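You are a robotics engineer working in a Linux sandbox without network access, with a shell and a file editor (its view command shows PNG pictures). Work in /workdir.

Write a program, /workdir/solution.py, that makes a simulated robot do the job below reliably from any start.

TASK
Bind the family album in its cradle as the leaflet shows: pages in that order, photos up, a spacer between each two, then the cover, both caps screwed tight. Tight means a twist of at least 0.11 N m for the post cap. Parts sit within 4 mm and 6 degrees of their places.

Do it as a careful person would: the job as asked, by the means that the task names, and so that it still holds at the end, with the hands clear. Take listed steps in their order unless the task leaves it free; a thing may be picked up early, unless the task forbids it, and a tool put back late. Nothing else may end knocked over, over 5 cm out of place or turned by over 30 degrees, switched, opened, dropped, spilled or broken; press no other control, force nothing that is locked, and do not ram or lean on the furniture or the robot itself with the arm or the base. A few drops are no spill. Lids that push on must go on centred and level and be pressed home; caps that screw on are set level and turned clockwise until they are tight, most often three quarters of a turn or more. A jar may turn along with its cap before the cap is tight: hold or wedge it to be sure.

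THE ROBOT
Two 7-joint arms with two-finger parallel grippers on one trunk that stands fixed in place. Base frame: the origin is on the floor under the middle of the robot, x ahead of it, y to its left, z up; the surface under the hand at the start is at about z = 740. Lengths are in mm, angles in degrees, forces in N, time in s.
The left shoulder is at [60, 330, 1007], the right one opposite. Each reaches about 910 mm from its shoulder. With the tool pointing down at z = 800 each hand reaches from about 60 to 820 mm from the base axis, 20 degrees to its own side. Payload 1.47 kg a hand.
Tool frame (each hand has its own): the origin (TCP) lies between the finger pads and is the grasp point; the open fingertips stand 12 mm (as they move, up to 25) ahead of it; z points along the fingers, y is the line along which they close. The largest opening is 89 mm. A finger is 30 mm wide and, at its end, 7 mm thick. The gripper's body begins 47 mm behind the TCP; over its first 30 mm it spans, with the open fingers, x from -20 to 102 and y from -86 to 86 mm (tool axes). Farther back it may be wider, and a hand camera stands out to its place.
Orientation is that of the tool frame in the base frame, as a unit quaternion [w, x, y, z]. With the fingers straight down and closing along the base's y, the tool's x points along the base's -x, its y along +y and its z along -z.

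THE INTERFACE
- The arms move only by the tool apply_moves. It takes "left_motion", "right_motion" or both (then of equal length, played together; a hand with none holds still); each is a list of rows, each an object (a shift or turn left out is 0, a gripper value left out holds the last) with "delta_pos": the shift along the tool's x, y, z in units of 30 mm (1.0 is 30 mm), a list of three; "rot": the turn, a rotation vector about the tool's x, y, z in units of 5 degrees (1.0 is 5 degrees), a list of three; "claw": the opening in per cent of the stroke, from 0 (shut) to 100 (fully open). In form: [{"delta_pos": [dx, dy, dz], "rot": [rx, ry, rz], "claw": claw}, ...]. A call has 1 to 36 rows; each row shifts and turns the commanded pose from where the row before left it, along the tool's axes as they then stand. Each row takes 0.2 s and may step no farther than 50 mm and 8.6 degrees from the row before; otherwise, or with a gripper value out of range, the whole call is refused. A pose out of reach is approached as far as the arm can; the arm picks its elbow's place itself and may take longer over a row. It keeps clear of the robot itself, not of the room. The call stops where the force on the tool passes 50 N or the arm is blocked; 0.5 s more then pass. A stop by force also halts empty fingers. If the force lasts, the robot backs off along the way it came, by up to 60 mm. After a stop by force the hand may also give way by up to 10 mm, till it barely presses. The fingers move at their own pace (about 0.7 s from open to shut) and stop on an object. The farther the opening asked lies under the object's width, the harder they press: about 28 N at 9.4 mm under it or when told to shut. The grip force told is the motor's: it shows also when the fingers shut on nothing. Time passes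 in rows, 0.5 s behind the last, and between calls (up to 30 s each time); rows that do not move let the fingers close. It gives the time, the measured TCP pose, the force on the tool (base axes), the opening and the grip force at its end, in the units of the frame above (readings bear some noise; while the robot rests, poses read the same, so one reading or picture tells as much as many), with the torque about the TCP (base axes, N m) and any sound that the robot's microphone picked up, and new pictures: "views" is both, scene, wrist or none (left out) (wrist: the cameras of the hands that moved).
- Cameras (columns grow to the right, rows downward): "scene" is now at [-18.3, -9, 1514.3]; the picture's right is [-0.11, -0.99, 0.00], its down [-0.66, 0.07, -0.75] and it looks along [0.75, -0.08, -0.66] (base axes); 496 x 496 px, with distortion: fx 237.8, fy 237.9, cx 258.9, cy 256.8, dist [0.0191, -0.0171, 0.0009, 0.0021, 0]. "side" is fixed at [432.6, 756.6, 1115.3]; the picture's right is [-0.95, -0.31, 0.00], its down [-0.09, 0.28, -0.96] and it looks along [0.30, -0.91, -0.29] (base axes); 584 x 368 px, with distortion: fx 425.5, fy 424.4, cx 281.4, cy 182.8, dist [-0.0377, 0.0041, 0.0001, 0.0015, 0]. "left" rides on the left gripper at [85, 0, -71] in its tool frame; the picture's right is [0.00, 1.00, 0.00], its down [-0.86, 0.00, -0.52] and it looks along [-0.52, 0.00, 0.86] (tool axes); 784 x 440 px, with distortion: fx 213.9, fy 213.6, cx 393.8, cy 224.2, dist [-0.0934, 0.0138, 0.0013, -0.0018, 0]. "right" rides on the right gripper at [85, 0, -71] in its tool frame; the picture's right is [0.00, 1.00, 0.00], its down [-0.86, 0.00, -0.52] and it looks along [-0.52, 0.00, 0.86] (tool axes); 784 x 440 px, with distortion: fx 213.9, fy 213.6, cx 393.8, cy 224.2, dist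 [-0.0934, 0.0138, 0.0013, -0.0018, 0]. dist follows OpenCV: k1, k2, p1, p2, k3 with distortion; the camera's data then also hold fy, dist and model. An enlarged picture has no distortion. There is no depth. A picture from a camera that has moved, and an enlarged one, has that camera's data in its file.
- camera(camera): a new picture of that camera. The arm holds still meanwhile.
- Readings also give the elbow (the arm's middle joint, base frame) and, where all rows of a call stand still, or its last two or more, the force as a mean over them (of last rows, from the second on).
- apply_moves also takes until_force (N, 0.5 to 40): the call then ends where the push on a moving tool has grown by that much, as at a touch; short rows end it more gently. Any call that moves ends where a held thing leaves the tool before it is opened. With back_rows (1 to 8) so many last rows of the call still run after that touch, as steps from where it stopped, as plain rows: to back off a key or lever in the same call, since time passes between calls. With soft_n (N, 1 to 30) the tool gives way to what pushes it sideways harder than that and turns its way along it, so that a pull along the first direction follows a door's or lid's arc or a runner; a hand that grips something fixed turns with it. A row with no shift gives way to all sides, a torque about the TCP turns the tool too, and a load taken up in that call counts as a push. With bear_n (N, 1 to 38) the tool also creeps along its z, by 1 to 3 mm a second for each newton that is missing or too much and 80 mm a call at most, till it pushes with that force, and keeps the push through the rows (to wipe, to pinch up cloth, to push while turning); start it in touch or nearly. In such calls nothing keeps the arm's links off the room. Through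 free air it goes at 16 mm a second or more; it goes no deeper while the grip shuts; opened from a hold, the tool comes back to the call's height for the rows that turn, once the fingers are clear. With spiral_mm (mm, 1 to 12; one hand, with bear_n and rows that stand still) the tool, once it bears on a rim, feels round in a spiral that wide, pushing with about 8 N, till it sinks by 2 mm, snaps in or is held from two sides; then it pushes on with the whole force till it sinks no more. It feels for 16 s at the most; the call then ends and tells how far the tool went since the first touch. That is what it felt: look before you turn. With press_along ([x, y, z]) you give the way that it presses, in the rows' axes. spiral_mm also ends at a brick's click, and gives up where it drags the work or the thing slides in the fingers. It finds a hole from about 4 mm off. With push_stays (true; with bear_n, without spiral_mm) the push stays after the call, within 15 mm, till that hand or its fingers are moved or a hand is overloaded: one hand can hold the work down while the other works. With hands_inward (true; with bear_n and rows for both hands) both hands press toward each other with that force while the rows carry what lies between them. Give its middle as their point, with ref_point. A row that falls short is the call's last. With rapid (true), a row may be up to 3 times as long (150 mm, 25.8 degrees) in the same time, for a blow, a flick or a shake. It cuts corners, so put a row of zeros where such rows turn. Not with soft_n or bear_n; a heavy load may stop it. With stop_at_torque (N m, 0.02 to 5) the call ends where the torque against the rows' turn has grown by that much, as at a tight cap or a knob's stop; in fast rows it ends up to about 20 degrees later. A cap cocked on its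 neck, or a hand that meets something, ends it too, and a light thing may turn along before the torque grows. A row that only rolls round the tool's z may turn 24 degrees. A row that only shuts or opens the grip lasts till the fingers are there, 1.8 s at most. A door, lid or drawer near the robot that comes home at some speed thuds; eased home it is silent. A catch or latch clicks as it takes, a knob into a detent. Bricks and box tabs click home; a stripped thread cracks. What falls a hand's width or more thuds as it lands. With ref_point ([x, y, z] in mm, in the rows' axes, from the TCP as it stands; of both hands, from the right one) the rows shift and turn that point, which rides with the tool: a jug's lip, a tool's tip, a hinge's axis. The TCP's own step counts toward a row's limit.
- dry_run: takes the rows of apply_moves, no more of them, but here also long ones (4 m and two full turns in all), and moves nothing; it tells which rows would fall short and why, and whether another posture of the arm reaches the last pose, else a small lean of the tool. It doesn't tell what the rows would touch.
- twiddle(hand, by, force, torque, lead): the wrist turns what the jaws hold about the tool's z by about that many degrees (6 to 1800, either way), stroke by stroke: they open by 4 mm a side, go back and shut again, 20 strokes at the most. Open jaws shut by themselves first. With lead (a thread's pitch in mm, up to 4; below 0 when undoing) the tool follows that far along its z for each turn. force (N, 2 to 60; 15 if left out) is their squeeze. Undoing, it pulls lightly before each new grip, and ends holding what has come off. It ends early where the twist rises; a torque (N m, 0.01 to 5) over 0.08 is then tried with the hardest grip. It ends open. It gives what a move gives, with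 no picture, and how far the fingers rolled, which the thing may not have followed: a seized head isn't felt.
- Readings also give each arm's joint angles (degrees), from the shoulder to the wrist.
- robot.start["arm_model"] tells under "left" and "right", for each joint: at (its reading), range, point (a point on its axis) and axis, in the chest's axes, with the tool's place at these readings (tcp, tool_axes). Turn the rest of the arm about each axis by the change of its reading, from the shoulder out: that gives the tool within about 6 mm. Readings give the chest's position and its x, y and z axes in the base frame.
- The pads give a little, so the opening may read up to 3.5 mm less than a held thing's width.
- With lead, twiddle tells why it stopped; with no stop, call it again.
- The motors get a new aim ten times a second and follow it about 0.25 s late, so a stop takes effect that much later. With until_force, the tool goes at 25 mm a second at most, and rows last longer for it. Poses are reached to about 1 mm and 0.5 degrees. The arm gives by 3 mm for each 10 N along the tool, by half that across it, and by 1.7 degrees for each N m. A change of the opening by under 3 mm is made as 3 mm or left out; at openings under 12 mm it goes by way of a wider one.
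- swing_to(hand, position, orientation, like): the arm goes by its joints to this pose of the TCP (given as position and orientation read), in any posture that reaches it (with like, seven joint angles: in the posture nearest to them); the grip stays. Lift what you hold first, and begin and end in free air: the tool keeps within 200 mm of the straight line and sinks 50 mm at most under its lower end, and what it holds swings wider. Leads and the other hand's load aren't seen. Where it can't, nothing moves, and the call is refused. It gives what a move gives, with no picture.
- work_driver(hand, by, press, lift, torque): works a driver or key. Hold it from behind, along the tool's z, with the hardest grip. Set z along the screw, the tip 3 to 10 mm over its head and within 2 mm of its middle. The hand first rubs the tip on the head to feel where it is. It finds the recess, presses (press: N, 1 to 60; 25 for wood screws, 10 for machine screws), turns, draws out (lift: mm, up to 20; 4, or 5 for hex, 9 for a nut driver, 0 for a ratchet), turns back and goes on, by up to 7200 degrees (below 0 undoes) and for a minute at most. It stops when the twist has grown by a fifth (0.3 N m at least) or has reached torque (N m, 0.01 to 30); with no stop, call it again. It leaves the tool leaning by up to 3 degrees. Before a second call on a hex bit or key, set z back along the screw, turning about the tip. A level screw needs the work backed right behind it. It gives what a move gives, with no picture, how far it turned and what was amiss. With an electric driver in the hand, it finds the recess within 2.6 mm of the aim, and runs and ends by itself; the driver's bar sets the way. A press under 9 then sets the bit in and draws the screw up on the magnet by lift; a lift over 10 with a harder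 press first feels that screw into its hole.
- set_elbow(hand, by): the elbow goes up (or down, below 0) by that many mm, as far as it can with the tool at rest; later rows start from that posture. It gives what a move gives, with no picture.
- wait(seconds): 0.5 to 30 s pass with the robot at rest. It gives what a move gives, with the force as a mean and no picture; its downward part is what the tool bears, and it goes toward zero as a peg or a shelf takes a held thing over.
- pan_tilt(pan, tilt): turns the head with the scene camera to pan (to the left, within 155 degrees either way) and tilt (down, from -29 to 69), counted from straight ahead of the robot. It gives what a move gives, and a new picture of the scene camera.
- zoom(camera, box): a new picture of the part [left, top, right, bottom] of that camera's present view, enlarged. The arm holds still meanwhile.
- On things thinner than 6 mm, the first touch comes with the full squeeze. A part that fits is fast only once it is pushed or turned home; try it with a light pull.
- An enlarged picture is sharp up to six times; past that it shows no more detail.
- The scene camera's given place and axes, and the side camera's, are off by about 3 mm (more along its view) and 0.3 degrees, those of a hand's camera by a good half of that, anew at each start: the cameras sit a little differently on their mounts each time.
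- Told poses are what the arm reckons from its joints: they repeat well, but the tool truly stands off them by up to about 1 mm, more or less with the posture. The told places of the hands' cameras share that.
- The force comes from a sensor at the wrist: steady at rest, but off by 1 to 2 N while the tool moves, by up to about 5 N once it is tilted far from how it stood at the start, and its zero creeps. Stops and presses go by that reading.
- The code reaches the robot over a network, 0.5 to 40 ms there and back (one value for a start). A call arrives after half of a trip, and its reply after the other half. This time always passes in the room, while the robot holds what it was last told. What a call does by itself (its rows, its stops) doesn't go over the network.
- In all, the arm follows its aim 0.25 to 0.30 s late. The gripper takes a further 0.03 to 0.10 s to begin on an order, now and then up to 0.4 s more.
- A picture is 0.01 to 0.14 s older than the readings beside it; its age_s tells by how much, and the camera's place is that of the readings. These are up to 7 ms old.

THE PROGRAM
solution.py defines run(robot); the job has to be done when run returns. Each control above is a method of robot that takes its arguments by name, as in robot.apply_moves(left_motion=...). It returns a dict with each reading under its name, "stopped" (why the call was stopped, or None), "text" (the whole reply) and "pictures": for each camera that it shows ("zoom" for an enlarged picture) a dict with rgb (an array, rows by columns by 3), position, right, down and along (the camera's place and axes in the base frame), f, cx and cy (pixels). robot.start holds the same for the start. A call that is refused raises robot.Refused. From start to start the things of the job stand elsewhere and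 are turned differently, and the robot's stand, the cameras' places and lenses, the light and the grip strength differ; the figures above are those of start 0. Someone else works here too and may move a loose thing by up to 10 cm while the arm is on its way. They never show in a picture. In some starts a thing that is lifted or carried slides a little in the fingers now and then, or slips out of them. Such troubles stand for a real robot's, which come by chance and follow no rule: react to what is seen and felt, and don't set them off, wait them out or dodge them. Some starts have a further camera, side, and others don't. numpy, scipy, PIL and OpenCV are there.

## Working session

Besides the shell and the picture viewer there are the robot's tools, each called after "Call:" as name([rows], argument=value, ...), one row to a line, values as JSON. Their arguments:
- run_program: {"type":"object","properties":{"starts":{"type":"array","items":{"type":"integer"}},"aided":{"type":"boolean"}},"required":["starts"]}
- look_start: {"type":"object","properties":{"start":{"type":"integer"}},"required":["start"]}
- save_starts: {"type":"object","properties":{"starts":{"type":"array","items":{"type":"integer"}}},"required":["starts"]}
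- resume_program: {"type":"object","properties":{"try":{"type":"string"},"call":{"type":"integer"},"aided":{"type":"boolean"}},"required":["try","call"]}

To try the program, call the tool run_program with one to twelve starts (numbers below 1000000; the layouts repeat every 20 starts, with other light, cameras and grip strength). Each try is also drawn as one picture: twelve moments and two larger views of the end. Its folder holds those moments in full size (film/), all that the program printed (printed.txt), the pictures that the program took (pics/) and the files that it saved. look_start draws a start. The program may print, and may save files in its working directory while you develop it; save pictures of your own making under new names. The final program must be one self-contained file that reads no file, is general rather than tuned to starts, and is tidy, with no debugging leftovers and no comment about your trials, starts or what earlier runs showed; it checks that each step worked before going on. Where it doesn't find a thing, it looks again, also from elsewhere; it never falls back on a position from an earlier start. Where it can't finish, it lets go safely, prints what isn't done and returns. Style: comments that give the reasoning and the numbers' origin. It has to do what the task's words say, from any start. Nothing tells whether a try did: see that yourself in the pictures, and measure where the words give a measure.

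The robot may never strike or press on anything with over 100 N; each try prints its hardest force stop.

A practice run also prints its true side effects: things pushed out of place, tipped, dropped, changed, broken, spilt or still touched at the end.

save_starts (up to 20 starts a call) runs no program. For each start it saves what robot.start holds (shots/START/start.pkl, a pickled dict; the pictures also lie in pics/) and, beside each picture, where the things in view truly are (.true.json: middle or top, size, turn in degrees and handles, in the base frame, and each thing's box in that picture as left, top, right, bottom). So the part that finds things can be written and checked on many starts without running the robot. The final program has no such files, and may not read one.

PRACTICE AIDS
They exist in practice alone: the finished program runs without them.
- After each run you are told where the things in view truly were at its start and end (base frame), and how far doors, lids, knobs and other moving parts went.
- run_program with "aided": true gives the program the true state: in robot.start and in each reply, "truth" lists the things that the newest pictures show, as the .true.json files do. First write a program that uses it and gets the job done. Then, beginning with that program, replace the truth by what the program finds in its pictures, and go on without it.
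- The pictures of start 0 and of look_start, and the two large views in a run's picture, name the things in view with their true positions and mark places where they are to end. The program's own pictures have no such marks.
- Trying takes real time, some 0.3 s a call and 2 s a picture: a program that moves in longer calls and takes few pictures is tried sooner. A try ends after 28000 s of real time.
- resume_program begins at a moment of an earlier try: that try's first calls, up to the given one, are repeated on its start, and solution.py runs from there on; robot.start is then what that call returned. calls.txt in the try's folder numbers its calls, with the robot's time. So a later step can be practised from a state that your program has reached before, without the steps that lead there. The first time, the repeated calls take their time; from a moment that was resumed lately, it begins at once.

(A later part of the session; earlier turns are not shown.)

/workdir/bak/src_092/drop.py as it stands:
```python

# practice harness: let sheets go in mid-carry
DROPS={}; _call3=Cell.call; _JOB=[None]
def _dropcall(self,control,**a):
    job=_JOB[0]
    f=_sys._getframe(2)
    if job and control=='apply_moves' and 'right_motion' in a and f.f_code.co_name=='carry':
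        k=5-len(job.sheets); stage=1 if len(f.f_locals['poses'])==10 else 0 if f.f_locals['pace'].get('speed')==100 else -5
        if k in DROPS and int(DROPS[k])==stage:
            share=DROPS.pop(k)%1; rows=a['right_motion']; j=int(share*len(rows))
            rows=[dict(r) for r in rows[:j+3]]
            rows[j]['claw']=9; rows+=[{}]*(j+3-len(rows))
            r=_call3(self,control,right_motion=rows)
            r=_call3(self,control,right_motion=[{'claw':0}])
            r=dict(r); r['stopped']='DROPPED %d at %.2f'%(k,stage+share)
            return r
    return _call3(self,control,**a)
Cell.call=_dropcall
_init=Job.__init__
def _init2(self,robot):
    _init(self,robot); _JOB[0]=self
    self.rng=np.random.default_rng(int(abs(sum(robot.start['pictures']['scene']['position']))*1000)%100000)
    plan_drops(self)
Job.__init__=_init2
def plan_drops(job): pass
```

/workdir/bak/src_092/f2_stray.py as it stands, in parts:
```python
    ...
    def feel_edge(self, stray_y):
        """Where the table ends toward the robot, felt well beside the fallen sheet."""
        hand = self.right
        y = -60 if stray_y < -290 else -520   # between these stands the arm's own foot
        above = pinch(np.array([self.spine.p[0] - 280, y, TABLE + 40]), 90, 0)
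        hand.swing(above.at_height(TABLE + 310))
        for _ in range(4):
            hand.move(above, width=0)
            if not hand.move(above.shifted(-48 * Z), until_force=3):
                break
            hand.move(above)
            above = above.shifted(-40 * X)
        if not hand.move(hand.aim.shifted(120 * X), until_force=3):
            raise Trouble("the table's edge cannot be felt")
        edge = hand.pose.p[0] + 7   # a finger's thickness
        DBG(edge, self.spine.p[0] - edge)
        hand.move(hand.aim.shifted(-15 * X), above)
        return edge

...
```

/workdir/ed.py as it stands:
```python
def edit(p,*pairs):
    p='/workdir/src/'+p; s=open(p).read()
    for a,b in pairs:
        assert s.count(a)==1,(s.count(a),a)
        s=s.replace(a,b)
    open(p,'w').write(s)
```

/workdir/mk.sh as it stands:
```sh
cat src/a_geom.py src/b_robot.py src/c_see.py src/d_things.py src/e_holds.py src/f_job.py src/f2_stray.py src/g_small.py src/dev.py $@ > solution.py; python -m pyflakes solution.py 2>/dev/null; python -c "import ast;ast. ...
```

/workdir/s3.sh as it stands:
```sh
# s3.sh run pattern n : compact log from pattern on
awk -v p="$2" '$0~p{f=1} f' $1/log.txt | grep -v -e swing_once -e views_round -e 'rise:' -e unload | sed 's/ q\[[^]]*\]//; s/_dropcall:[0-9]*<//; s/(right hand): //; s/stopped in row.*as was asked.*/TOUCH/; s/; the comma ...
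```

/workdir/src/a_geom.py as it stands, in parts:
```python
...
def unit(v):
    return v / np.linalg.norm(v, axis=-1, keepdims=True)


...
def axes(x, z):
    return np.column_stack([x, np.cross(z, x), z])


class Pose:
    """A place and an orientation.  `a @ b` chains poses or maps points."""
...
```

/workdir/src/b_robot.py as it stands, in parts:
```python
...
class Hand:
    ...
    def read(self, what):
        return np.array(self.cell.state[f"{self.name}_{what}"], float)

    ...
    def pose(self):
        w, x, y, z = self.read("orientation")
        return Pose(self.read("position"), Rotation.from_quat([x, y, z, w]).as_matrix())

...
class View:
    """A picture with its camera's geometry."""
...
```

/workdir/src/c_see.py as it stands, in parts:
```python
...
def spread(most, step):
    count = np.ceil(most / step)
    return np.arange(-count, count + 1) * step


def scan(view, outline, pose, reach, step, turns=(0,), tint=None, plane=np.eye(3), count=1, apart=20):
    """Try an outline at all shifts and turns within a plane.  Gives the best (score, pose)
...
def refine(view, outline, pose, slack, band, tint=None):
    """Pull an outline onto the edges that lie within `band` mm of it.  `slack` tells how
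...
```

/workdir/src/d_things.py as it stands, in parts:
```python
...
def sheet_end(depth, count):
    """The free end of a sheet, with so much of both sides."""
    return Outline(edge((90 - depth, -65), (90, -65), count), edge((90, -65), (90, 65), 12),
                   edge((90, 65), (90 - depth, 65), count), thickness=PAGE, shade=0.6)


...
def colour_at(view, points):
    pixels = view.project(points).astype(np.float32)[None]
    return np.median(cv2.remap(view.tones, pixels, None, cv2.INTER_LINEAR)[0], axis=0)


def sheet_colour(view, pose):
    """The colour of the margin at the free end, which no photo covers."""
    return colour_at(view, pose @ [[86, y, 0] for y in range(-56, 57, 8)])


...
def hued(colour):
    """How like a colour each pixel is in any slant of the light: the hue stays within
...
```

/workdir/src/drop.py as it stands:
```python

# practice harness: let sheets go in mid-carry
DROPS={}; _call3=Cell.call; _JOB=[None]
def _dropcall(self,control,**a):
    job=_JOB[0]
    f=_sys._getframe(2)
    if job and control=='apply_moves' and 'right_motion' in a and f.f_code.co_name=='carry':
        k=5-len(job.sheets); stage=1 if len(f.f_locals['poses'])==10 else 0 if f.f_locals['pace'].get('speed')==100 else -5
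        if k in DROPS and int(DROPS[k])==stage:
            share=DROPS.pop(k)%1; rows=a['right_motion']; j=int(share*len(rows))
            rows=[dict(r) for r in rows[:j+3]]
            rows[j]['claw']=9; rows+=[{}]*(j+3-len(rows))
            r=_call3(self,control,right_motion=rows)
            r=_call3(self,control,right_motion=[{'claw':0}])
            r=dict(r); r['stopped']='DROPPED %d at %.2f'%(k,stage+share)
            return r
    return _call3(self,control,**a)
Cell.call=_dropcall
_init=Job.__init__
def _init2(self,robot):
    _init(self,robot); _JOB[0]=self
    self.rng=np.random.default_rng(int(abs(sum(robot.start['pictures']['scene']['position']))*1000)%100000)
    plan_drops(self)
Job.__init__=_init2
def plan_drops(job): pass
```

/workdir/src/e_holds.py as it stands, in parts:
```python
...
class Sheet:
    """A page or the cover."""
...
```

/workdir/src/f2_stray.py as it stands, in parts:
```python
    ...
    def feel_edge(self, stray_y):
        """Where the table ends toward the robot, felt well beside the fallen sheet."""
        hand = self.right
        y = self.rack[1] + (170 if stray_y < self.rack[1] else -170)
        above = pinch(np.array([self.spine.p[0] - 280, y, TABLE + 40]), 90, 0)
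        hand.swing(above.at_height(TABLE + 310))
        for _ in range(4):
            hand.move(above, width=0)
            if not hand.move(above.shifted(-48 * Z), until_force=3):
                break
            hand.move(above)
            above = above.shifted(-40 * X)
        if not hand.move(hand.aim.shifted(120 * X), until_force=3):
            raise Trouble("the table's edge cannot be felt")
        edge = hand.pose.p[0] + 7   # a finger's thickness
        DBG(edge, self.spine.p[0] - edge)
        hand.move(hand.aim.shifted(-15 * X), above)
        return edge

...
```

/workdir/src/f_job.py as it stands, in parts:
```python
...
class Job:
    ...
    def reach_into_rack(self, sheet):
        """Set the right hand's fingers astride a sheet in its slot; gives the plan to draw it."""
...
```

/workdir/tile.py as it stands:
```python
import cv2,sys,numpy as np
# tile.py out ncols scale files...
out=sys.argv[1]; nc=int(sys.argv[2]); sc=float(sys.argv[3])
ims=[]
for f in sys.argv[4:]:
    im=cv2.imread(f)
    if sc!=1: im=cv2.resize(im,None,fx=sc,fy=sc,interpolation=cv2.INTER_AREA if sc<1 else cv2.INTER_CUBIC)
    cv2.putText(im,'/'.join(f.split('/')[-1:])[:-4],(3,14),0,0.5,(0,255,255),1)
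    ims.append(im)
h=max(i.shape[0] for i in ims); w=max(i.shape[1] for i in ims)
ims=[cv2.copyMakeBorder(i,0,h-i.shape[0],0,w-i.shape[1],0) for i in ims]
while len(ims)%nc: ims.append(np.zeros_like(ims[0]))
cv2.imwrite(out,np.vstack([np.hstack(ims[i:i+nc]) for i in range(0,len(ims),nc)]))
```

```bash
cd /workdir && python - <<'E'
from ed import edit
edit('f2_stray.py',("y = self.rack[1] + (170 if stray_y < self.rack[1] else -170)","y = -60 if stray_y < -290 else -520   # between these stands the arm's own foot"))
E
cat > src/x15.py <<'E'
def plan_drops(job):
    r=job.rng; k=int(r.integers(2)); DROPS[k]=float(r.uniform(1.0,1.3))
    print('plan',DROPS); job.last=k
    att=job.attempt
    def attempt(name,step):
        if 5-len(job.sheets)>k and job.sheets: print('LAID'); return False
        return att(name,step)
    job.attempt=attempt
E
sh mk.sh src/drop.py src/x15.py
```

```text
(no output)
```

Call:
run_program(starts=[462,463,464,467,469,470,471,472,474,478])

```text
start 462: the program ran to its end; ended at 400 s after 242 calls; force stops 0; side effects: none; picture: runs/094_start462/film.png
truly, at the start (base frame, mm): album page middle [430.0, -271.0, 840.0], turned -9.0 degrees; spacer strip middle [522.0, 335.0, 756.0], turned -90.0 degrees; album page middle [513.0, -285.0, 840.0], turned -9.0 degrees; spacer strip middle [522.0, 280.0, 756.0], turned -90.0 degrees; album page middle [389.0, -264.0, 840.0], turned -9.0 degrees; spacer strip middle [522.0, 225.0, 756.0], turned -90.0 degrees; album page middle [473.0, -279.0, 840.0], turned -9.0 degrees; album cover middle [548.0, -291.0, 840.0], turned 170.0 degrees; post cap middle [432.0, 315.0, 750.0], turned 90.0 degrees; post cap middle [432.0, 245.0, 750.0], turned 90.0 degrees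; album back middle [510.0, 20.0, 800.0], turned -90.0 degrees; binding cradle middle [510.0, 20.0, 765.0], turned -90.0 degrees; page rack middle [466.0, -277.0, 758.0], turned -99.0 degrees; checked napkin middle [659.0, -584.0, 760.0], its own corners [[587.0, -535.0, 741.0], [628.0, -643.0, 741.0], [627.0, -620.0, 778.0], [715.0, -463.0, 743.0]], 22% lying open; album leaflet middle [790.0, 53.0, 873.0], turned -106.0 degrees; binding tray middle [500.0, 280.0, 747.0], turned -90.0 degrees
truly, at the end (base frame, mm): album page middle [510.0, 13.0, 791.0], turned -89.0 degrees; spacer strip middle [522.0, 335.0, 756.0], turned -90.0 degrees; album page middle [416.0, -237.0, 830.0], turned 171.0 degrees; spacer strip middle [510.0, 92.0, 792.0], turned -89.0 degrees; album page middle [375.0, -263.0, 840.0], turned 171.0 degrees; spacer strip middle [522.0, 225.0, 756.0], turned -90.0 degrees; album page middle [473.0, -279.0, 840.0], turned -9.0 degrees; album cover middle [548.0, -291.0, 840.0], turned 73.0 degrees; post cap middle [432.0, 315.0, 750.0], turned 90.0 degrees; post cap middle [432.0, 245.0, 750.0], turned 90.0 degrees; page rack middle [466.0, -277.0, 758.0], turned -99.0 degrees; binding tray middle [500.0, 280.0, 747.0], turned -90.0 degrees
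plan {1: 1.0828723720380242}
page 2: the right hand did not get to [ 489.  -59. 1131.]: DROPPED 1 at 1.08
page 2: it is not in the right hand
page 2: it is not in the right hand
page 2: it has fallen and cannot be seen
page 2: it has fallen and cannot be seen
page 2: it has fallen and cannot be seen
page 2: the fingers met something beside it
page 2: it has fallen and cannot be seen
Not done: page 2; spacer 2; page 3; spacer 3; page 4; the cover; squaring the album in its cradle; the far cap; the near cap; the last check of the album's place

start 463: the program ran to its end; ended at 368 s after 214 calls; force stops 0; side effects: album page pink on the floor; picture: runs/094_start463/film.png
truly, at the start (base frame, mm): album page middle [493.0, -163.0, 840.0], turned -10.0 degrees; spacer strip middle [572.0, 435.0, 756.0], turned -90.0 degrees; album page middle [576.0, -178.0, 840.0], turned -10.0 degrees; spacer strip middle [572.0, 380.0, 756.0], turned -90.0 degrees; album page middle [452.0, -156.0, 840.0], turned -10.0 degrees; spacer strip middle [572.0, 325.0, 756.0], turned -90.0 degrees; album page middle [536.0, -171.0, 840.0], turned -10.0 degrees; album cover middle [611.0, -184.0, 840.0], turned 169.0 degrees; post cap middle [482.0, 415.0, 750.0], turned 90.0 degrees; post cap middle [482.0, 345.0, 750.0], turned 90.0 degrees; album back middle [560.0, 120.0, 800.0], turned -90.0 degrees; binding cradle middle [560.0, 120.0, 765.0], turned -90.0 degrees; page rack middle [529.0, -170.0, 758.0], turned -100.0 degrees; binding tray middle [550.0, 380.0, 747.0], turned -90.0 degrees
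truly, at the end (base frame, mm): album page middle [218.0, 165.0, 36.0], turned 50.0 degrees; spacer strip middle [572.0, 435.0, 756.0], turned -90.0 degrees; album page middle [584.0, -171.0, 840.0], turned -15.0 degrees; spacer strip middle [572.0, 380.0, 756.0], turned -90.0 degrees; album page middle [462.0, -140.0, 840.0], turned -15.0 degrees; spacer strip middle [572.0, 325.0, 756.0], turned -90.0 degrees; album page middle [544.0, -161.0, 840.0], turned -15.0 degrees; album cover middle [618.0, -181.0, 840.0], turned -14.0 degrees; post cap middle [482.0, 415.0, 750.0], turned 90.0 degrees; post cap middle [482.0, 345.0, 750.0], turned 90.0 degrees; binding tray middle [550.0, 380.0, 747.0], turned -90.0 degrees
plan {0: 1.138449328116123}
page 1: the right hand did not get to [ 490.  -59. 1131.]: DROPPED 0 at 1.14
page 1: it has fallen and cannot be seen
page 1: it has fallen and cannot be seen
page 1: it has fallen and cannot be seen
page 1: it has fallen and cannot be seen
page 1: it has fallen and cannot be seen
page 1: it has fallen and cannot be seen
page 1: it has fallen and cannot be seen
Not done: page 1; spacer 1; page 2; spacer 2; page 3; spacer 3; page 4; the cover; squaring the album in its cradle; the far cap; the near cap; the last check of the album's place

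start 464: the program ran to its end; ended at 368 s after 248 calls; force stops 0; side effects: none; picture: runs/094_start464/film.png
truly, at the start (base frame, mm): album page middle [603.0, -221.0, 840.0], turned 8.0 degrees; spacer strip middle [699.0, 377.0, 756.0], turned -99.0 degrees; album page middle [686.0, -210.0, 840.0], turned 8.0 degrees; spacer strip middle [691.0, 323.0, 756.0], turned -99.0 degrees; album page middle [562.0, -227.0, 840.0], turned 8.0 degrees; spacer strip middle [682.0, 269.0, 756.0], turned -99.0 degrees; album page middle [646.0, -216.0, 840.0], turned 8.0 degrees; album cover middle [722.0, -205.0, 840.0], turned -173.0 degrees; post cap middle [607.0, 372.0, 750.0], turned 81.0 degrees; post cap middle [581.0, 314.0, 750.0], turned 28.0 degrees; page rack middle [639.0, -216.0, 758.0], turned -82.0 degrees; album back middle [660.0, 70.0, 800.0], turned -90.0 degrees; binding cradle middle [660.0, 70.0, 765.0], turned -90.0 degrees
truly, at the end (base frame, mm): album page middle [659.0, 64.0, 791.0], turned -89.0 degrees; spacer strip middle [699.0, 377.0, 756.0], turned -99.0 degrees; album page middle [449.0, -107.0, 744.0], turned -167.0 degrees; spacer strip middle [660.0, 143.0, 792.0], turned -89.0 degrees; album page middle [547.0, -229.0, 840.0], turned -172.0 degrees; spacer strip middle [682.0, 269.0, 756.0], turned -99.0 degrees; album page middle [646.0, -216.0, 840.0], turned 8.0 degrees; album cover middle [722.0, -205.0, 840.0], turned 48.0 degrees; post cap middle [607.0, 372.0, 750.0], turned 81.0 degrees; post cap middle [581.0, 314.0, 750.0], turned 28.0 degrees
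plan {1: 1.0510924386204463}
page 2: the right hand did not get to [ 500.  -59. 1133.]: DROPPED 1 at 1.05
page 2: it has fallen and cannot be seen
page 2: it has fallen and cannot be seen
page 2: it has fallen and cannot be seen
page 2: it has fallen and cannot be seen
page 2: it has fallen and cannot be seen
page 2: it has fallen and cannot be seen
page 2: it has fallen and cannot be seen
Not done: page 2; spacer 2; page 3; spacer 3; page 4; the cover; squaring the album in its cradle; the far cap; the near cap; the last check of the album's place

start 467: the program ran to its end; ended at 380 s after 223 calls; force stops 0; side effects: none; picture: runs/094_start467/film.png
truly, at the start (base frame, mm): album page middle [605.0, -193.0, 840.0], turned 7.0 degrees; spacer strip middle [678.0, 436.0, 756.0], turned -101.0 degrees; album page middle [688.0, -183.0, 840.0], turned 7.0 degrees; spacer strip middle [668.0, 382.0, 756.0], turned -101.0 degrees; album page middle [563.0, -198.0, 840.0], turned 7.0 degrees; spacer strip middle [658.0, 328.0, 756.0], turned -101.0 degrees; album page middle [648.0, -188.0, 840.0], turned 7.0 degrees; album cover middle [724.0, -179.0, 840.0], turned -174.0 degrees; post cap middle [587.0, 441.0, 750.0], turned 64.0 degrees; post cap middle [564.0, 379.0, 750.0], turned -120.0 degrees; album back middle [660.0, 120.0, 800.0], turned -90.0 degrees
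truly, at the end (base frame, mm): album page middle [660.0, 113.0, 791.0], turned -89.0 degrees; spacer strip middle [678.0, 436.0, 756.0], turned -101.0 degrees; album page middle [660.0, 113.0, 796.0], turned -89.0 degrees; spacer strip middle [668.0, 382.0, 756.0], turned -101.0 degrees; album page middle [563.0, -198.0, 840.0], turned 7.0 degrees; spacer strip middle [659.0, 192.0, 792.0], turned -89.0 degrees; album page middle [648.0, -188.0, 840.0], turned 7.0 degrees; album cover middle [724.0, -179.0, 840.0], turned 11.0 degrees; post cap middle [587.0, 441.0, 750.0], turned 64.0 degrees; post cap middle [564.0, 379.0, 750.0], turned -120.0 degrees
plan {1: 1.0057011261365831}
page 2: the right hand did not get to [ 500.  -59. 1133.]: DROPPED 1 at 1.01
LAID
Not done: spacer 2; page 3; spacer 3; page 4; the cover; squaring the album in its cradle; the far cap; the near cap; the last check of the album's place

start 469: the program ran to its end; ended at 704 s after 392 calls; force stops 0; side effects: none; picture: runs/094_start469/film.png
truly, at the start (base frame, mm): album page middle [445.0, -256.0, 840.0], turned -4.0 degrees; spacer strip middle [560.0, 331.0, 756.0], turned -101.0 degrees; album page middle [529.0, -263.0, 840.0], turned -4.0 degrees; spacer strip middle [549.0, 277.0, 756.0], turned -101.0 degrees; album page middle [403.0, -253.0, 840.0], turned -4.0 degrees; spacer strip middle [539.0, 223.0, 756.0], turned -101.0 degrees; album page middle [489.0, -260.0, 840.0], turned -4.0 degrees; album cover middle [565.0, -266.0, 840.0], turned 175.0 degrees; post cap middle [467.0, 328.0, 750.0], turned 79.0 degrees; post cap middle [455.0, 259.0, 750.0], turned 79.0 degrees; album back middle [510.0, 20.0, 800.0], turned -90.0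 degrees; binding cradle middle [510.0, 20.0, 765.0], turned -90.0 degrees; page rack middle [481.0, -259.0, 758.0], turned -94.0 degrees; album leaflet middle [789.0, 90.0, 873.0], turned -97.0 degrees; binding tray middle [528.0, 281.0, 747.0], turned -101.0 degrees
truly, at the end (base frame, mm): album page middle [510.0, 15.0, 791.0], turned -89.0 degrees; spacer strip middle [560.0, 331.0, 756.0], turned -101.0 degrees; album page middle [529.0, -263.0, 840.0], turned -4.0 degrees; spacer strip middle [549.0, 277.0, 756.0], turned -101.0 degrees; album page middle [402.0, -269.0, 840.0], turned -4.0 degrees; spacer strip middle [539.0, 223.0, 756.0], turned -101.0 degrees; album page middle [489.0, -260.0, 840.0], turned -4.0 degrees; album cover middle [565.0, -266.0, 840.0], turned 179.0 degrees; post cap middle [467.0, 328.0, 750.0], turned 79.0 degrees; post cap middle [455.0, 259.0, 750.0], turned 79.0 degrees; page rack middle [482.0, -259.0, 758.0], turned -94.0 degrees
plan {0: 1.2029216322996914}
page 1: the right hand did not get to [ 489.  -59. 1131.]: DROPPED 0 at 1.20
page 1: it cannot be brought to the table's edge
page 1: it is not in the right hand
LAID
Not done: spacer 1; page 2; spacer 2; page 3; spacer 3; page 4; the cover; squaring the album in its cradle; the far cap; the near cap; the last check of the album's place

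start 470: the program ran to its end; ended at 650 s after 370 calls; force stops 0; side effects: none; picture: runs/094_start470/film.png
truly, at the start (base frame, mm): album page middle [488.0, -243.0, 840.0], turned 17.0 degrees; spacer strip middle [544.0, 378.0, 756.0], turned -94.0 degrees; album page middle [568.0, -219.0, 840.0], turned 17.0 degrees; spacer strip middle [540.0, 323.0, 756.0], turned -94.0 degrees; album page middle [447.0, -255.0, 840.0], turned 17.0 degrees; spacer strip middle [537.0, 268.0, 756.0], turned -94.0 degrees; album page middle [529.0, -231.0, 840.0], turned 17.0 degrees; album cover middle [602.0, -209.0, 840.0], turned -164.0 degrees; post cap middle [453.0, 364.0, 750.0], turned 86.0 degrees; post cap middle [448.0, 294.0, 750.0], turned 86.0 degrees; page rack middle [522.0, -233.0, 758.0], turned -73.0 degrees; album back middle [560.0, 70.0, 800.0], turned -90.0 degrees; binding cradle middle [560.0, 70.0, 765.0], turned -90.0 degrees; binding tray middle [518.0, 325.0, 747.0], turned -94.0 degrees
truly, at the end (base frame, mm): album page middle [561.0, 64.0, 790.0], turned -89.0 degrees; spacer strip middle [560.0, 142.0, 791.0], turned -89.0 degrees; album page middle [560.0, 62.0, 795.0], turned -89.0 degrees; spacer strip middle [540.0, 323.0, 756.0], turned -94.0 degrees; album page middle [447.0, -255.0, 840.0], turned 17.0 degrees; spacer strip middle [537.0, 268.0, 756.0], turned -94.0 degrees; album page middle [529.0, -231.0, 840.0], turned 17.0 degrees; album cover middle [602.0, -209.0, 840.0], turned 20.0 degrees; post cap middle [453.0, 364.0, 750.0], turned 86.0 degrees; post cap middle [448.0, 294.0, 750.0], turned 86.0 degrees; binding tray middle [518.0, 325.0, 747.0], turned -94.0 degrees
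plan {1: 1.2978389227243483}
page 2: the right hand did not get to [ 490.  -59. 1131.]: DROPPED 1 at 1.30
LAID
Not done: spacer 2; page 3; spacer 3; page 4; the cover; squaring the album in its cradle; the far cap; the near cap; the last check of the album's place

start 471: the program ran to its end; ended at 370 s after 219 calls; force stops 0; side effects: album page pink on the floor; picture: runs/094_start471/film.png
truly, at the start (base frame, mm): album page middle [483.0, -146.0, 840.0], turned -1.0 degrees; spacer strip middle [557.0, 434.0, 756.0], turned -93.0 degrees; album page middle [567.0, -147.0, 840.0], turned -1.0 degrees; spacer strip middle [554.0, 379.0, 756.0], turned -93.0 degrees; album page middle [441.0, -145.0, 840.0], turned -1.0 degrees; spacer strip middle [551.0, 324.0, 756.0], turned -93.0 degrees; album page middle [526.0, -147.0, 840.0], turned -1.0 degrees; album cover middle [602.0, -148.0, 840.0], turned 178.0 degrees; post cap middle [451.0, 433.0, 750.0], turned -115.0 degrees; post cap middle [462.0, 349.0, 750.0], turned 87.0 degrees; page rack middle [519.0, -146.0, 758.0], turned -91.0 degrees; album back middle [560.0, 120.0, 800.0], turned -90.0 degrees; binding cradle middle [560.0, 120.0, 765.0], turned -90.0 degrees; binding tray middle [532.0, 380.0, 747.0], turned -93.0 degrees
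truly, at the end (base frame, mm): album page middle [201.0, 152.0, 43.0], turned 26.0 degrees; spacer strip middle [557.0, 434.0, 756.0], turned -93.0 degrees; album page middle [571.0, -143.0, 840.0], turned -3.0 degrees; spacer strip middle [554.0, 379.0, 756.0], turned -93.0 degrees; album page middle [445.0, -137.0, 840.0], turned -3.0 degrees; spacer strip middle [551.0, 324.0, 756.0], turned -93.0 degrees; album page middle [530.0, -141.0, 840.0], turned -3.0 degrees; album cover middle [606.0, -145.0, 840.0], turned 173.0 degrees; post cap middle [451.0, 433.0, 750.0], turned -115.0 degrees; post cap middle [462.0, 349.0, 750.0], turned 87.0 degrees; binding tray middle [532.0, 380.0, 747.0], turned -93.0 degrees
plan {0: 1.0324462693089447}
page 1: the right hand did not get to [ 490.  -59. 1131.]: DROPPED 0 at 1.03
page 1: it has fallen and cannot be seen
page 1: it has fallen and cannot be seen
page 1: it has fallen and cannot be seen
page 1: it has fallen and cannot be seen
page 1: it has fallen and cannot be seen
page 1: it has fallen and cannot be seen
page 1: it has fallen and cannot be seen
Not done: page 1; spacer 1; page 2; spacer 2; page 3; spacer 3; page 4; the cover; squaring the album in its cradle; the far cap; the near cap; the last check of the album's place

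start 472: the program ran to its end; ended at 264 s after 165 calls; force stops 0; side effects: album page pink on the floor; picture: runs/094_start472/film.png
truly, at the start (base frame, mm): album page middle [510.0, -208.0, 840.0], turned -20.0 degrees; spacer strip middle [571.0, 371.0, 756.0], turned -106.0 degrees; album page middle [589.0, -237.0, 840.0], turned -20.0 degrees; spacer strip middle [556.0, 318.0, 756.0], turned -106.0 degrees; album page middle [471.0, -193.0, 840.0], turned -20.0 degrees; spacer strip middle [541.0, 265.0, 756.0], turned -106.0 degrees; album page middle [551.0, -223.0, 840.0], turned -20.0 degrees; album cover middle [622.0, -249.0, 840.0], turned 159.0 degrees; post cap middle [461.0, 358.0, 750.0], turned 148.0 degrees; post cap middle [460.0, 308.0, 750.0], turned 74.0 degrees; album back middle [560.0, 70.0, 800.0], turned -90.0 degrees; binding cradle middle [560.0, 70.0, 765.0], turned -90.0 degrees; page rack middle [544.0, -220.0, 758.0], turned -110.0 degrees; binding tray middle [535.0, 324.0, 747.0], turned -106.0 degrees
truly, at the end (base frame, mm): album page middle [270.0, -317.0, 2.0], turned -36.0 degrees; spacer strip middle [571.0, 371.0, 756.0], turned -106.0 degrees; album page middle [589.0, -237.0, 840.0], turned -20.0 degrees; spacer strip middle [556.0, 318.0, 756.0], turned -106.0 degrees; album page middle [471.0, -193.0, 840.0], turned -20.0 degrees; spacer strip middle [541.0, 265.0, 756.0], turned -106.0 degrees; album page middle [551.0, -223.0, 840.0], turned -20.0 degrees; album cover middle [622.0, -249.0, 840.0], turned -16.0 degrees; post cap middle [461.0, 358.0, 750.0], turned 148.0 degrees; post cap middle [460.0, 308.0, 750.0], turned 74.0 degrees; binding tray middle [535.0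, 324.0, 747.0], turned -106.0 degrees
plan {0: 1.1865184405188893}
page 1: the right hand did not get to [ 491.  -59. 1131.]: DROPPED 0 at 1.19
page 1: it has fallen and cannot be seen
page 1: it has fallen and cannot be seen
page 1: it has fallen and cannot be seen
page 1: it has fallen and cannot be seen
page 1: it has fallen and cannot be seen
page 1: it has fallen and cannot be seen
page 1: it has fallen and cannot be seen
Not done: page 1; spacer 1; page 2; spacer 2; page 3; spacer 3; page 4; the cover; squaring the album in its cradle; the far cap; the near cap; the last check of the album's place

start 474: the program ran to its end; ended at 362 s after 243 calls; force stops 0; side effects: album page blue on the floor; picture: runs/094_start474/film.png
truly, at the start (base frame, mm): album page middle [548.0, -226.0, 840.0], turned 0.0 degrees; spacer strip middle [625.0, 385.0, 756.0], turned -97.0 degrees; album page middle [632.0, -226.0, 840.0], turned 0.0 degrees; spacer strip middle [618.0, 330.0, 756.0], turned -97.0 degrees; album page middle [506.0, -226.0, 840.0], turned 0.0 degrees; spacer strip middle [612.0, 275.0, 756.0], turned -97.0 degrees; album page middle [591.0, -226.0, 840.0], turned 0.0 degrees; album cover middle [667.0, -226.0, 840.0], turned 179.0 degrees; post cap middle [533.0, 375.0, 750.0], turned 83.0 degrees; post cap middle [525.0, 306.0, 750.0], turned 83.0 degrees; page rack middle [584.0, -226.0, 758.0], turned -90.0 degrees; album back middle [610.0, 70.0, 800.0], turned -90.0 degrees; binding cradle middle [610.0, 70.0, 765.0], turned -90.0 degrees
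truly, at the end (base frame, mm): album page middle [610.0, 65.0, 791.0], turned -89.0 degrees; spacer strip middle [625.0, 385.0, 756.0], turned -97.0 degrees; album page middle [427.0, -253.0, 2.0], turned -28.0 degrees; spacer strip middle [618.0, 330.0, 756.0], turned -97.0 degrees; album page middle [506.0, -226.0, 840.0], turned 0.0 degrees; spacer strip middle [610.0, 144.0, 792.0], turned -89.0 degrees; album page middle [591.0, -226.0, 840.0], turned 0.0 degrees; album cover middle [667.0, -226.0, 840.0], turned 4.0 degrees; post cap middle [533.0, 375.0, 750.0], turned 83.0 degrees; post cap middle [525.0, 306.0, 750.0], turned 83.0 degrees
plan {1: 1.1899323691270534}
page 2: the right hand did not get to [ 495.  -59. 1132.]: DROPPED 1 at 1.19
page 2: it has fallen and cannot be seen
page 2: it has fallen and cannot be seen
page 2: it has fallen and cannot be seen
page 2: it has fallen and cannot be seen
page 2: it has fallen and cannot be seen
page 2: it has fallen and cannot be seen
page 2: it has fallen and cannot be seen
Not done: page 2; spacer 2; page 3; spacer 3; page 4; the cover; squaring the album in its cradle; the far cap; the near cap; the last check of the album's place

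start 478: the program ran to its end; ended at 375 s after 240 calls; force stops 0; side effects: none; picture: runs/094_start478/film.png
truly, at the start (base frame, mm): album page middle [510.0, -227.0, 840.0], turned 0.0 degrees; spacer strip middle [565.0, 381.0, 756.0], turned -92.0 degrees; album page middle [594.0, -227.0, 840.0], turned 0.0 degrees; spacer strip middle [563.0, 326.0, 756.0], turned -92.0 degrees; album page middle [468.0, -227.0, 840.0], turned 0.0 degrees; spacer strip middle [561.0, 271.0, 756.0], turned -92.0 degrees; album page middle [553.0, -227.0, 840.0], turned 0.0 degrees; album cover middle [629.0, -228.0, 840.0], turned 179.0 degrees; post cap middle [474.0, 364.0, 750.0], turned 88.0 degrees; post cap middle [472.0, 294.0, 750.0], turned 88.0 degrees; page rack middle [546.0, -227.0, 758.0], turned -90.0 degrees; album back middle [560.0, 70.0, 800.0], turned -90.0 degrees; binding cradle middle [560.0, 70.0, 765.0], turned -90.0 degrees; binding tray middle [541.0, 327.0, 747.0], turned -92.0 degrees
truly, at the end (base frame, mm): album page middle [560.0, 61.0, 791.0], turned -89.0 degrees; spacer strip middle [565.0, 381.0, 756.0], turned -92.0 degrees; album page middle [576.0, -275.0, 829.0], turned 180.0 degrees; spacer strip middle [563.0, 326.0, 756.0], turned -92.0 degrees; album page middle [468.0, -227.0, 840.0], turned 0.0 degrees; spacer strip middle [559.0, 140.0, 792.0], turned -89.0 degrees; album page middle [539.0, -227.0, 840.0], turned 180.0 degrees; album cover middle [629.0, -228.0, 840.0], turned -43.0 degrees; post cap middle [474.0, 364.0, 750.0], turned 88.0 degrees; post cap middle [472.0, 294.0, 750.0], turned 88.0 degrees; binding tray middle [541.0, 327.0, 747.0], turned -92.0 degrees
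plan {1: 1.0015208354652392}
page 2: the right hand did not get to [ 490.  -59. 1131.]: DROPPED 1 at 1.00
page 2: it has fallen and cannot be seen
page 2: it has fallen and cannot be seen
page 2: it has fallen and cannot be seen
page 2: it has fallen and cannot be seen
page 2: it has fallen and cannot be seen
page 2: it has fallen and cannot be seen
page 2: it has fallen and cannot be seen
Not done: page 2; spacer 2; page 3; spacer 3; page 4; the cover; squaring the album in its cradle; the far cap; the near cap; the last check of the album's place
```

```bash
cd /workdir && for s in 463 471 464 478 462; do echo == $s; sh s3.sh runs/094_start$s 'DROPPED' 200 | grep -e 'see_stray: [0-9]' -e 'slide: p' -e 'feel_edge: ' -e stand_up: | sed 's/ r\[[^]]*\]//; s/^ *//' | head -13 | cut -c1-100; done
```

```text
== 463
#18 see_stray: 5 0.68 p[ 369.38 -346.98  747.48] tilt 0.82
#23 see_stray: 5 0.64 p[ 369.7  -348.43  747.48] tilt 0.99
#23 feel_edge: 330.30 229.48
#23 slide: p[ 355.7 -348.6  768.8] [1.7 0.7 4. ]
#27 see_stray: 4 0.63 p[ 358.74 -348.14  747.62] tilt 0.98
#27 slide: p[351.5  78.7 768.8] [-0.8 -2.1  5.3]
#31 see_stray: 4 0.10 p[558.48 119.3  790.52] tilt 0.69
#36 see_stray: 5 0.09 p[558.76 119.3  790.98] tilt 0.58
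#41 see_stray: 5 0.10 p[719.47 132.82 804.26] tilt 15.31
#44 see_stray: 3 0.13 p[693.21 133.91 829.52] tilt 13.44
#48 see_stray: 4 0.11 p[762.22 119.61 778.88] tilt 15.25
#53 see_stray: 5 0.11 p[713.78 143.87 812.12] tilt 8.68
#58 see_stray: 5 0.10 p[716.47 131.75 806.33] tilt 15.64
== 471
#22 see_stray: 5 0.70 p[ 407.48 -369.6   747.61] tilt 0.14
#26 see_stray: 4 0.66 p[ 407.64 -370.65  748.65] tilt 0.49
#26 feel_edge: 323.70 235.29
#26 slide: p[ 350.2 -370.6  768.6] [ 2.3 -0.2  3.7]
#30 see_stray: 4 0.66 p[ 352.97 -371.16  748.01] tilt 0.23
#30 slide: p[346.4  78.2 768.5] [-0.7 -2.3  5.4]
#34 see_stray: 4 0.04 p[560.51 116.27 789.75] tilt 1.46
#39 see_stray: 5 0.04 p[561.66 115.95 789.32] tilt 1.70
#44 see_stray: 5 0.04 p[561.14 115.44 789.15] tilt 1.27
#47 see_stray: 3 0.08 p[608.29 199.93 850.79] tilt 87.15
#51 see_stray: 4 0.05 p[560.15 115.9  789.07] tilt 1.87
#56 see_stray: 5 0.05 p[560.43 115.47 788.7 ] tilt 1.37
#61 see_stray: 5 0.04 p[560.17 115.76 788.5 ] tilt 1.07
== 464
#35 see_stray: 6 0.07 p[ 446.68 -104.92  754.47] tilt 7.15
#41 see_stray: 6 0.07 p[ 446.65 -104.46  754.39] tilt 7.63
#47 see_stray: 6 0.07 p[ 446.2  -104.02  755.16] tilt 8.98
#52 see_stray: 5 0.07 p[ 447.54 -105.07  751.22] tilt 5.35
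#58 see_stray: 6 0.07 p[ 447.63 -105.37  751.75] tilt 6.14
#64 see_stray: 6 0.07 p[ 446.49 -104.73  755.16] tilt 7.96
#70 see_stray: 6 0.07 p[ 446.08 -104.5   754.8 ] tilt 8.16
== 478
#31 see_stray: 6 0.09 p[ 568.55 -261.74  835.14] tilt 66.21
#37 see_stray: 6 0.09 p[ 567.24 -261.71  833.03] tilt 68.32
#43 see_stray: 6 0.09 p[ 575.4  -270.96  832.05] tilt 62.59
#48 see_stray: 5 0.10 p[ 576.71 -266.29  831.61] tilt 65.84
#54 see_stray: 6 0.09 p[ 569.32 -261.66  834.72] tilt 65.96
#60 see_stray: 6 0.09 p[ 566.82 -261.29  833.62] tilt 68.42
#66 see_stray: 6 0.09 p[ 577.72 -273.1   830.49] tilt 60.92
== 462
#30 see_stray: 5 0.17 p[ 416.1  -229.24  834.27] tilt 65.35
#30 stand_up: 24.65 3 p[ -6.79 -75.55   0.  ]
128 t195 r stand_up:1377 p[432.0, -98.1, 849.0] F[-0.7, -0.1, -0.4] w12.3 g0   
129 t198 r stand_up:1378 p[431.4, -155.1, 829.3] F[-0.7, -0.2, -0.2] w12.3 g0   
130 t199 r stand_up:1380 p[431.4, -155.2, 829.4] F[-0.7, -0.3, 0.3] w2.0 g24   
131 t202 r stand_up:1382 p[465.0, -161.2, 838.1] F[-0.2, -0.3, -0.6] w2.0 g25   
132 t203 r stand_up:1383 p[464.9, -161.4, 838.1] F[-0.3, -0.2, -0.3] w9.9 g0   
133 t205 r stand_up:1385 p[463.2, -171.7, 929.2] F[-0.2, -0.5, -0.4] w9.9 g0   
134 t206 r stand_up:1386 p[457.0, -212.4, 935.6] F[-0.1, -0.3, -0.3] w9.9 g0   
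#34 see_stray: 4 0.18 p[ 414.17 -239.94  834.8 ] tilt 64.83
#34 stand_up: 25.17 3 p[ 30.43 -71.39   0.  ]
155 t247 r stand_up:1377 p[405.4, -119.2, 895.9] F[-0.5, -0.5, -0.5] w11.7 g0   
156 t250 r stand_up:1378 p[413.2, -167.7, 861.4] F[-0.6, -0.1, -0.4] w11.7 g0   
```

```bash
cd /workdir && cat > t28.py <<'E'
import pickle,glob,re,sys,numpy as np
exec(''.join(open('src/'+f).read() for f in 'a_geom.py b_robot.py c_see.py d_things.py e_holds.py'.split()))
def DBG(*a): pass
np.set_printoptions(precision=2,suppress=True,linewidth=170)
def load(f):
    d=pickle.load(open(f,'rb')); v=View(d['pic'],d['camera']); v.pose=Pose(*d['pose']); v.points=d['points']; return v
def cols(run):
    t=open(run+'/log.txt').read(); m=re.findall(r'see_leaflet: \S+ \S+ \[([^\]]*)\]',t)[-1]
    return np.array(m.split(),float).reshape(5,3)
if __name__=='__main__':
  for s,n,p,in ((464,35,[449,-107,745]),(478,31,None),(462,30,None)):
    run='runs/094_start%d'%s; c=cols(run)[1]; print(s,'leaflet',c)
    v=load(sorted(glob.glob(run+'/*reach_into_rack.pkl'))[1])
    P=v.points; pose=Pose(P.mean(0),axes(unit(P[1]-P[0]),unit(np.cross(P[1]-P[0],P[3]-P[0]))))
    sc,g=scan(v,sheet_end(60,5),pose,20,1.5,spread(4,1),Sheet('',c,2).tint)[0]; g,_=refine(v,sheet_end(130,12),g,(1.5,4,6,3,4,0),3)
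    print(' rack',sheet_colour(v,g))
    m=re.search(r'#%d see_stray: (\d+) \S+ p\[([^\]]*)\] r\[([^\]]*)\]'%n,open(run+'/log.txt').read())
    k=int(m[1]); pose=Pose(np.array(m[2].split(),float),Rotation.from_rotvec(np.array(m[3].split(),float),degrees=True).as_matrix())
    for i in range(n-k+1,n+1):
        v=load(run+'/%03d_views_round.pkl'%i)
        pts=pose@[[x,y,0] for x in (-84,84) for y in range(-56,57,8)]
        a=colour_at(v,pts); print('  ',v.camera,a,hued(c)(a))
E
python t28.py; python tile.py v/a.png 3 0.6 runs/094_start464/03[034]_views_round.jpg runs/094_start478/0{26,28,30}_views_round.jpg
```

```text
464 leaflet [ 5.17 -0.08 -0.02]
 rack [ 4.92 -0.11 -0.02]
   scene [ 5.53 -0.13 -0.04] 0.2218156
   right [ 5.33 -0.11 -0.09] 0.11667891
   right [ 5.24 -0.12 -0.09] 0.0635208
   right [ 5.28 -0.13 -0.09] 0.057816755
   right [ 5.26 -0.13 -0.09] 0.05546348
   right [ 5.31 -0.12 -0.09] 0.08422761
478 leaflet [ 5.13 -0.06 -0.06]
 rack [ 4.81 -0.06  0.02]
   scene [4.94 0.07 0.34] 0.0003321035
   right [4.83 0.13 0.43] 0.000120179895
   right [ 4.77 -0.04  0.4 ] 0.00034382145
   right [ 4.73 -0.02  0.39] 0.0003422811
   right [4.78 0.12 0.57] 6.0573355e-05
   right [ 5.03 -0.04 -0.08] 0.94531846
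462 leaflet [ 5.06 -0.06 -0.01]
 rack [ 5.18 -0.09 -0.05]
   scene [5.04 0.   0.19] 0.0008594247
   right [ 5.18 -0.08 -0.02] 0.82879245
   right [ 4.94 -0.07  0.19] 0.00085471297
   right [ 5.17 -0.08  0.01] 0.9346864
   right [ 5.17 -0.08 -0.05] 0.18707384
```

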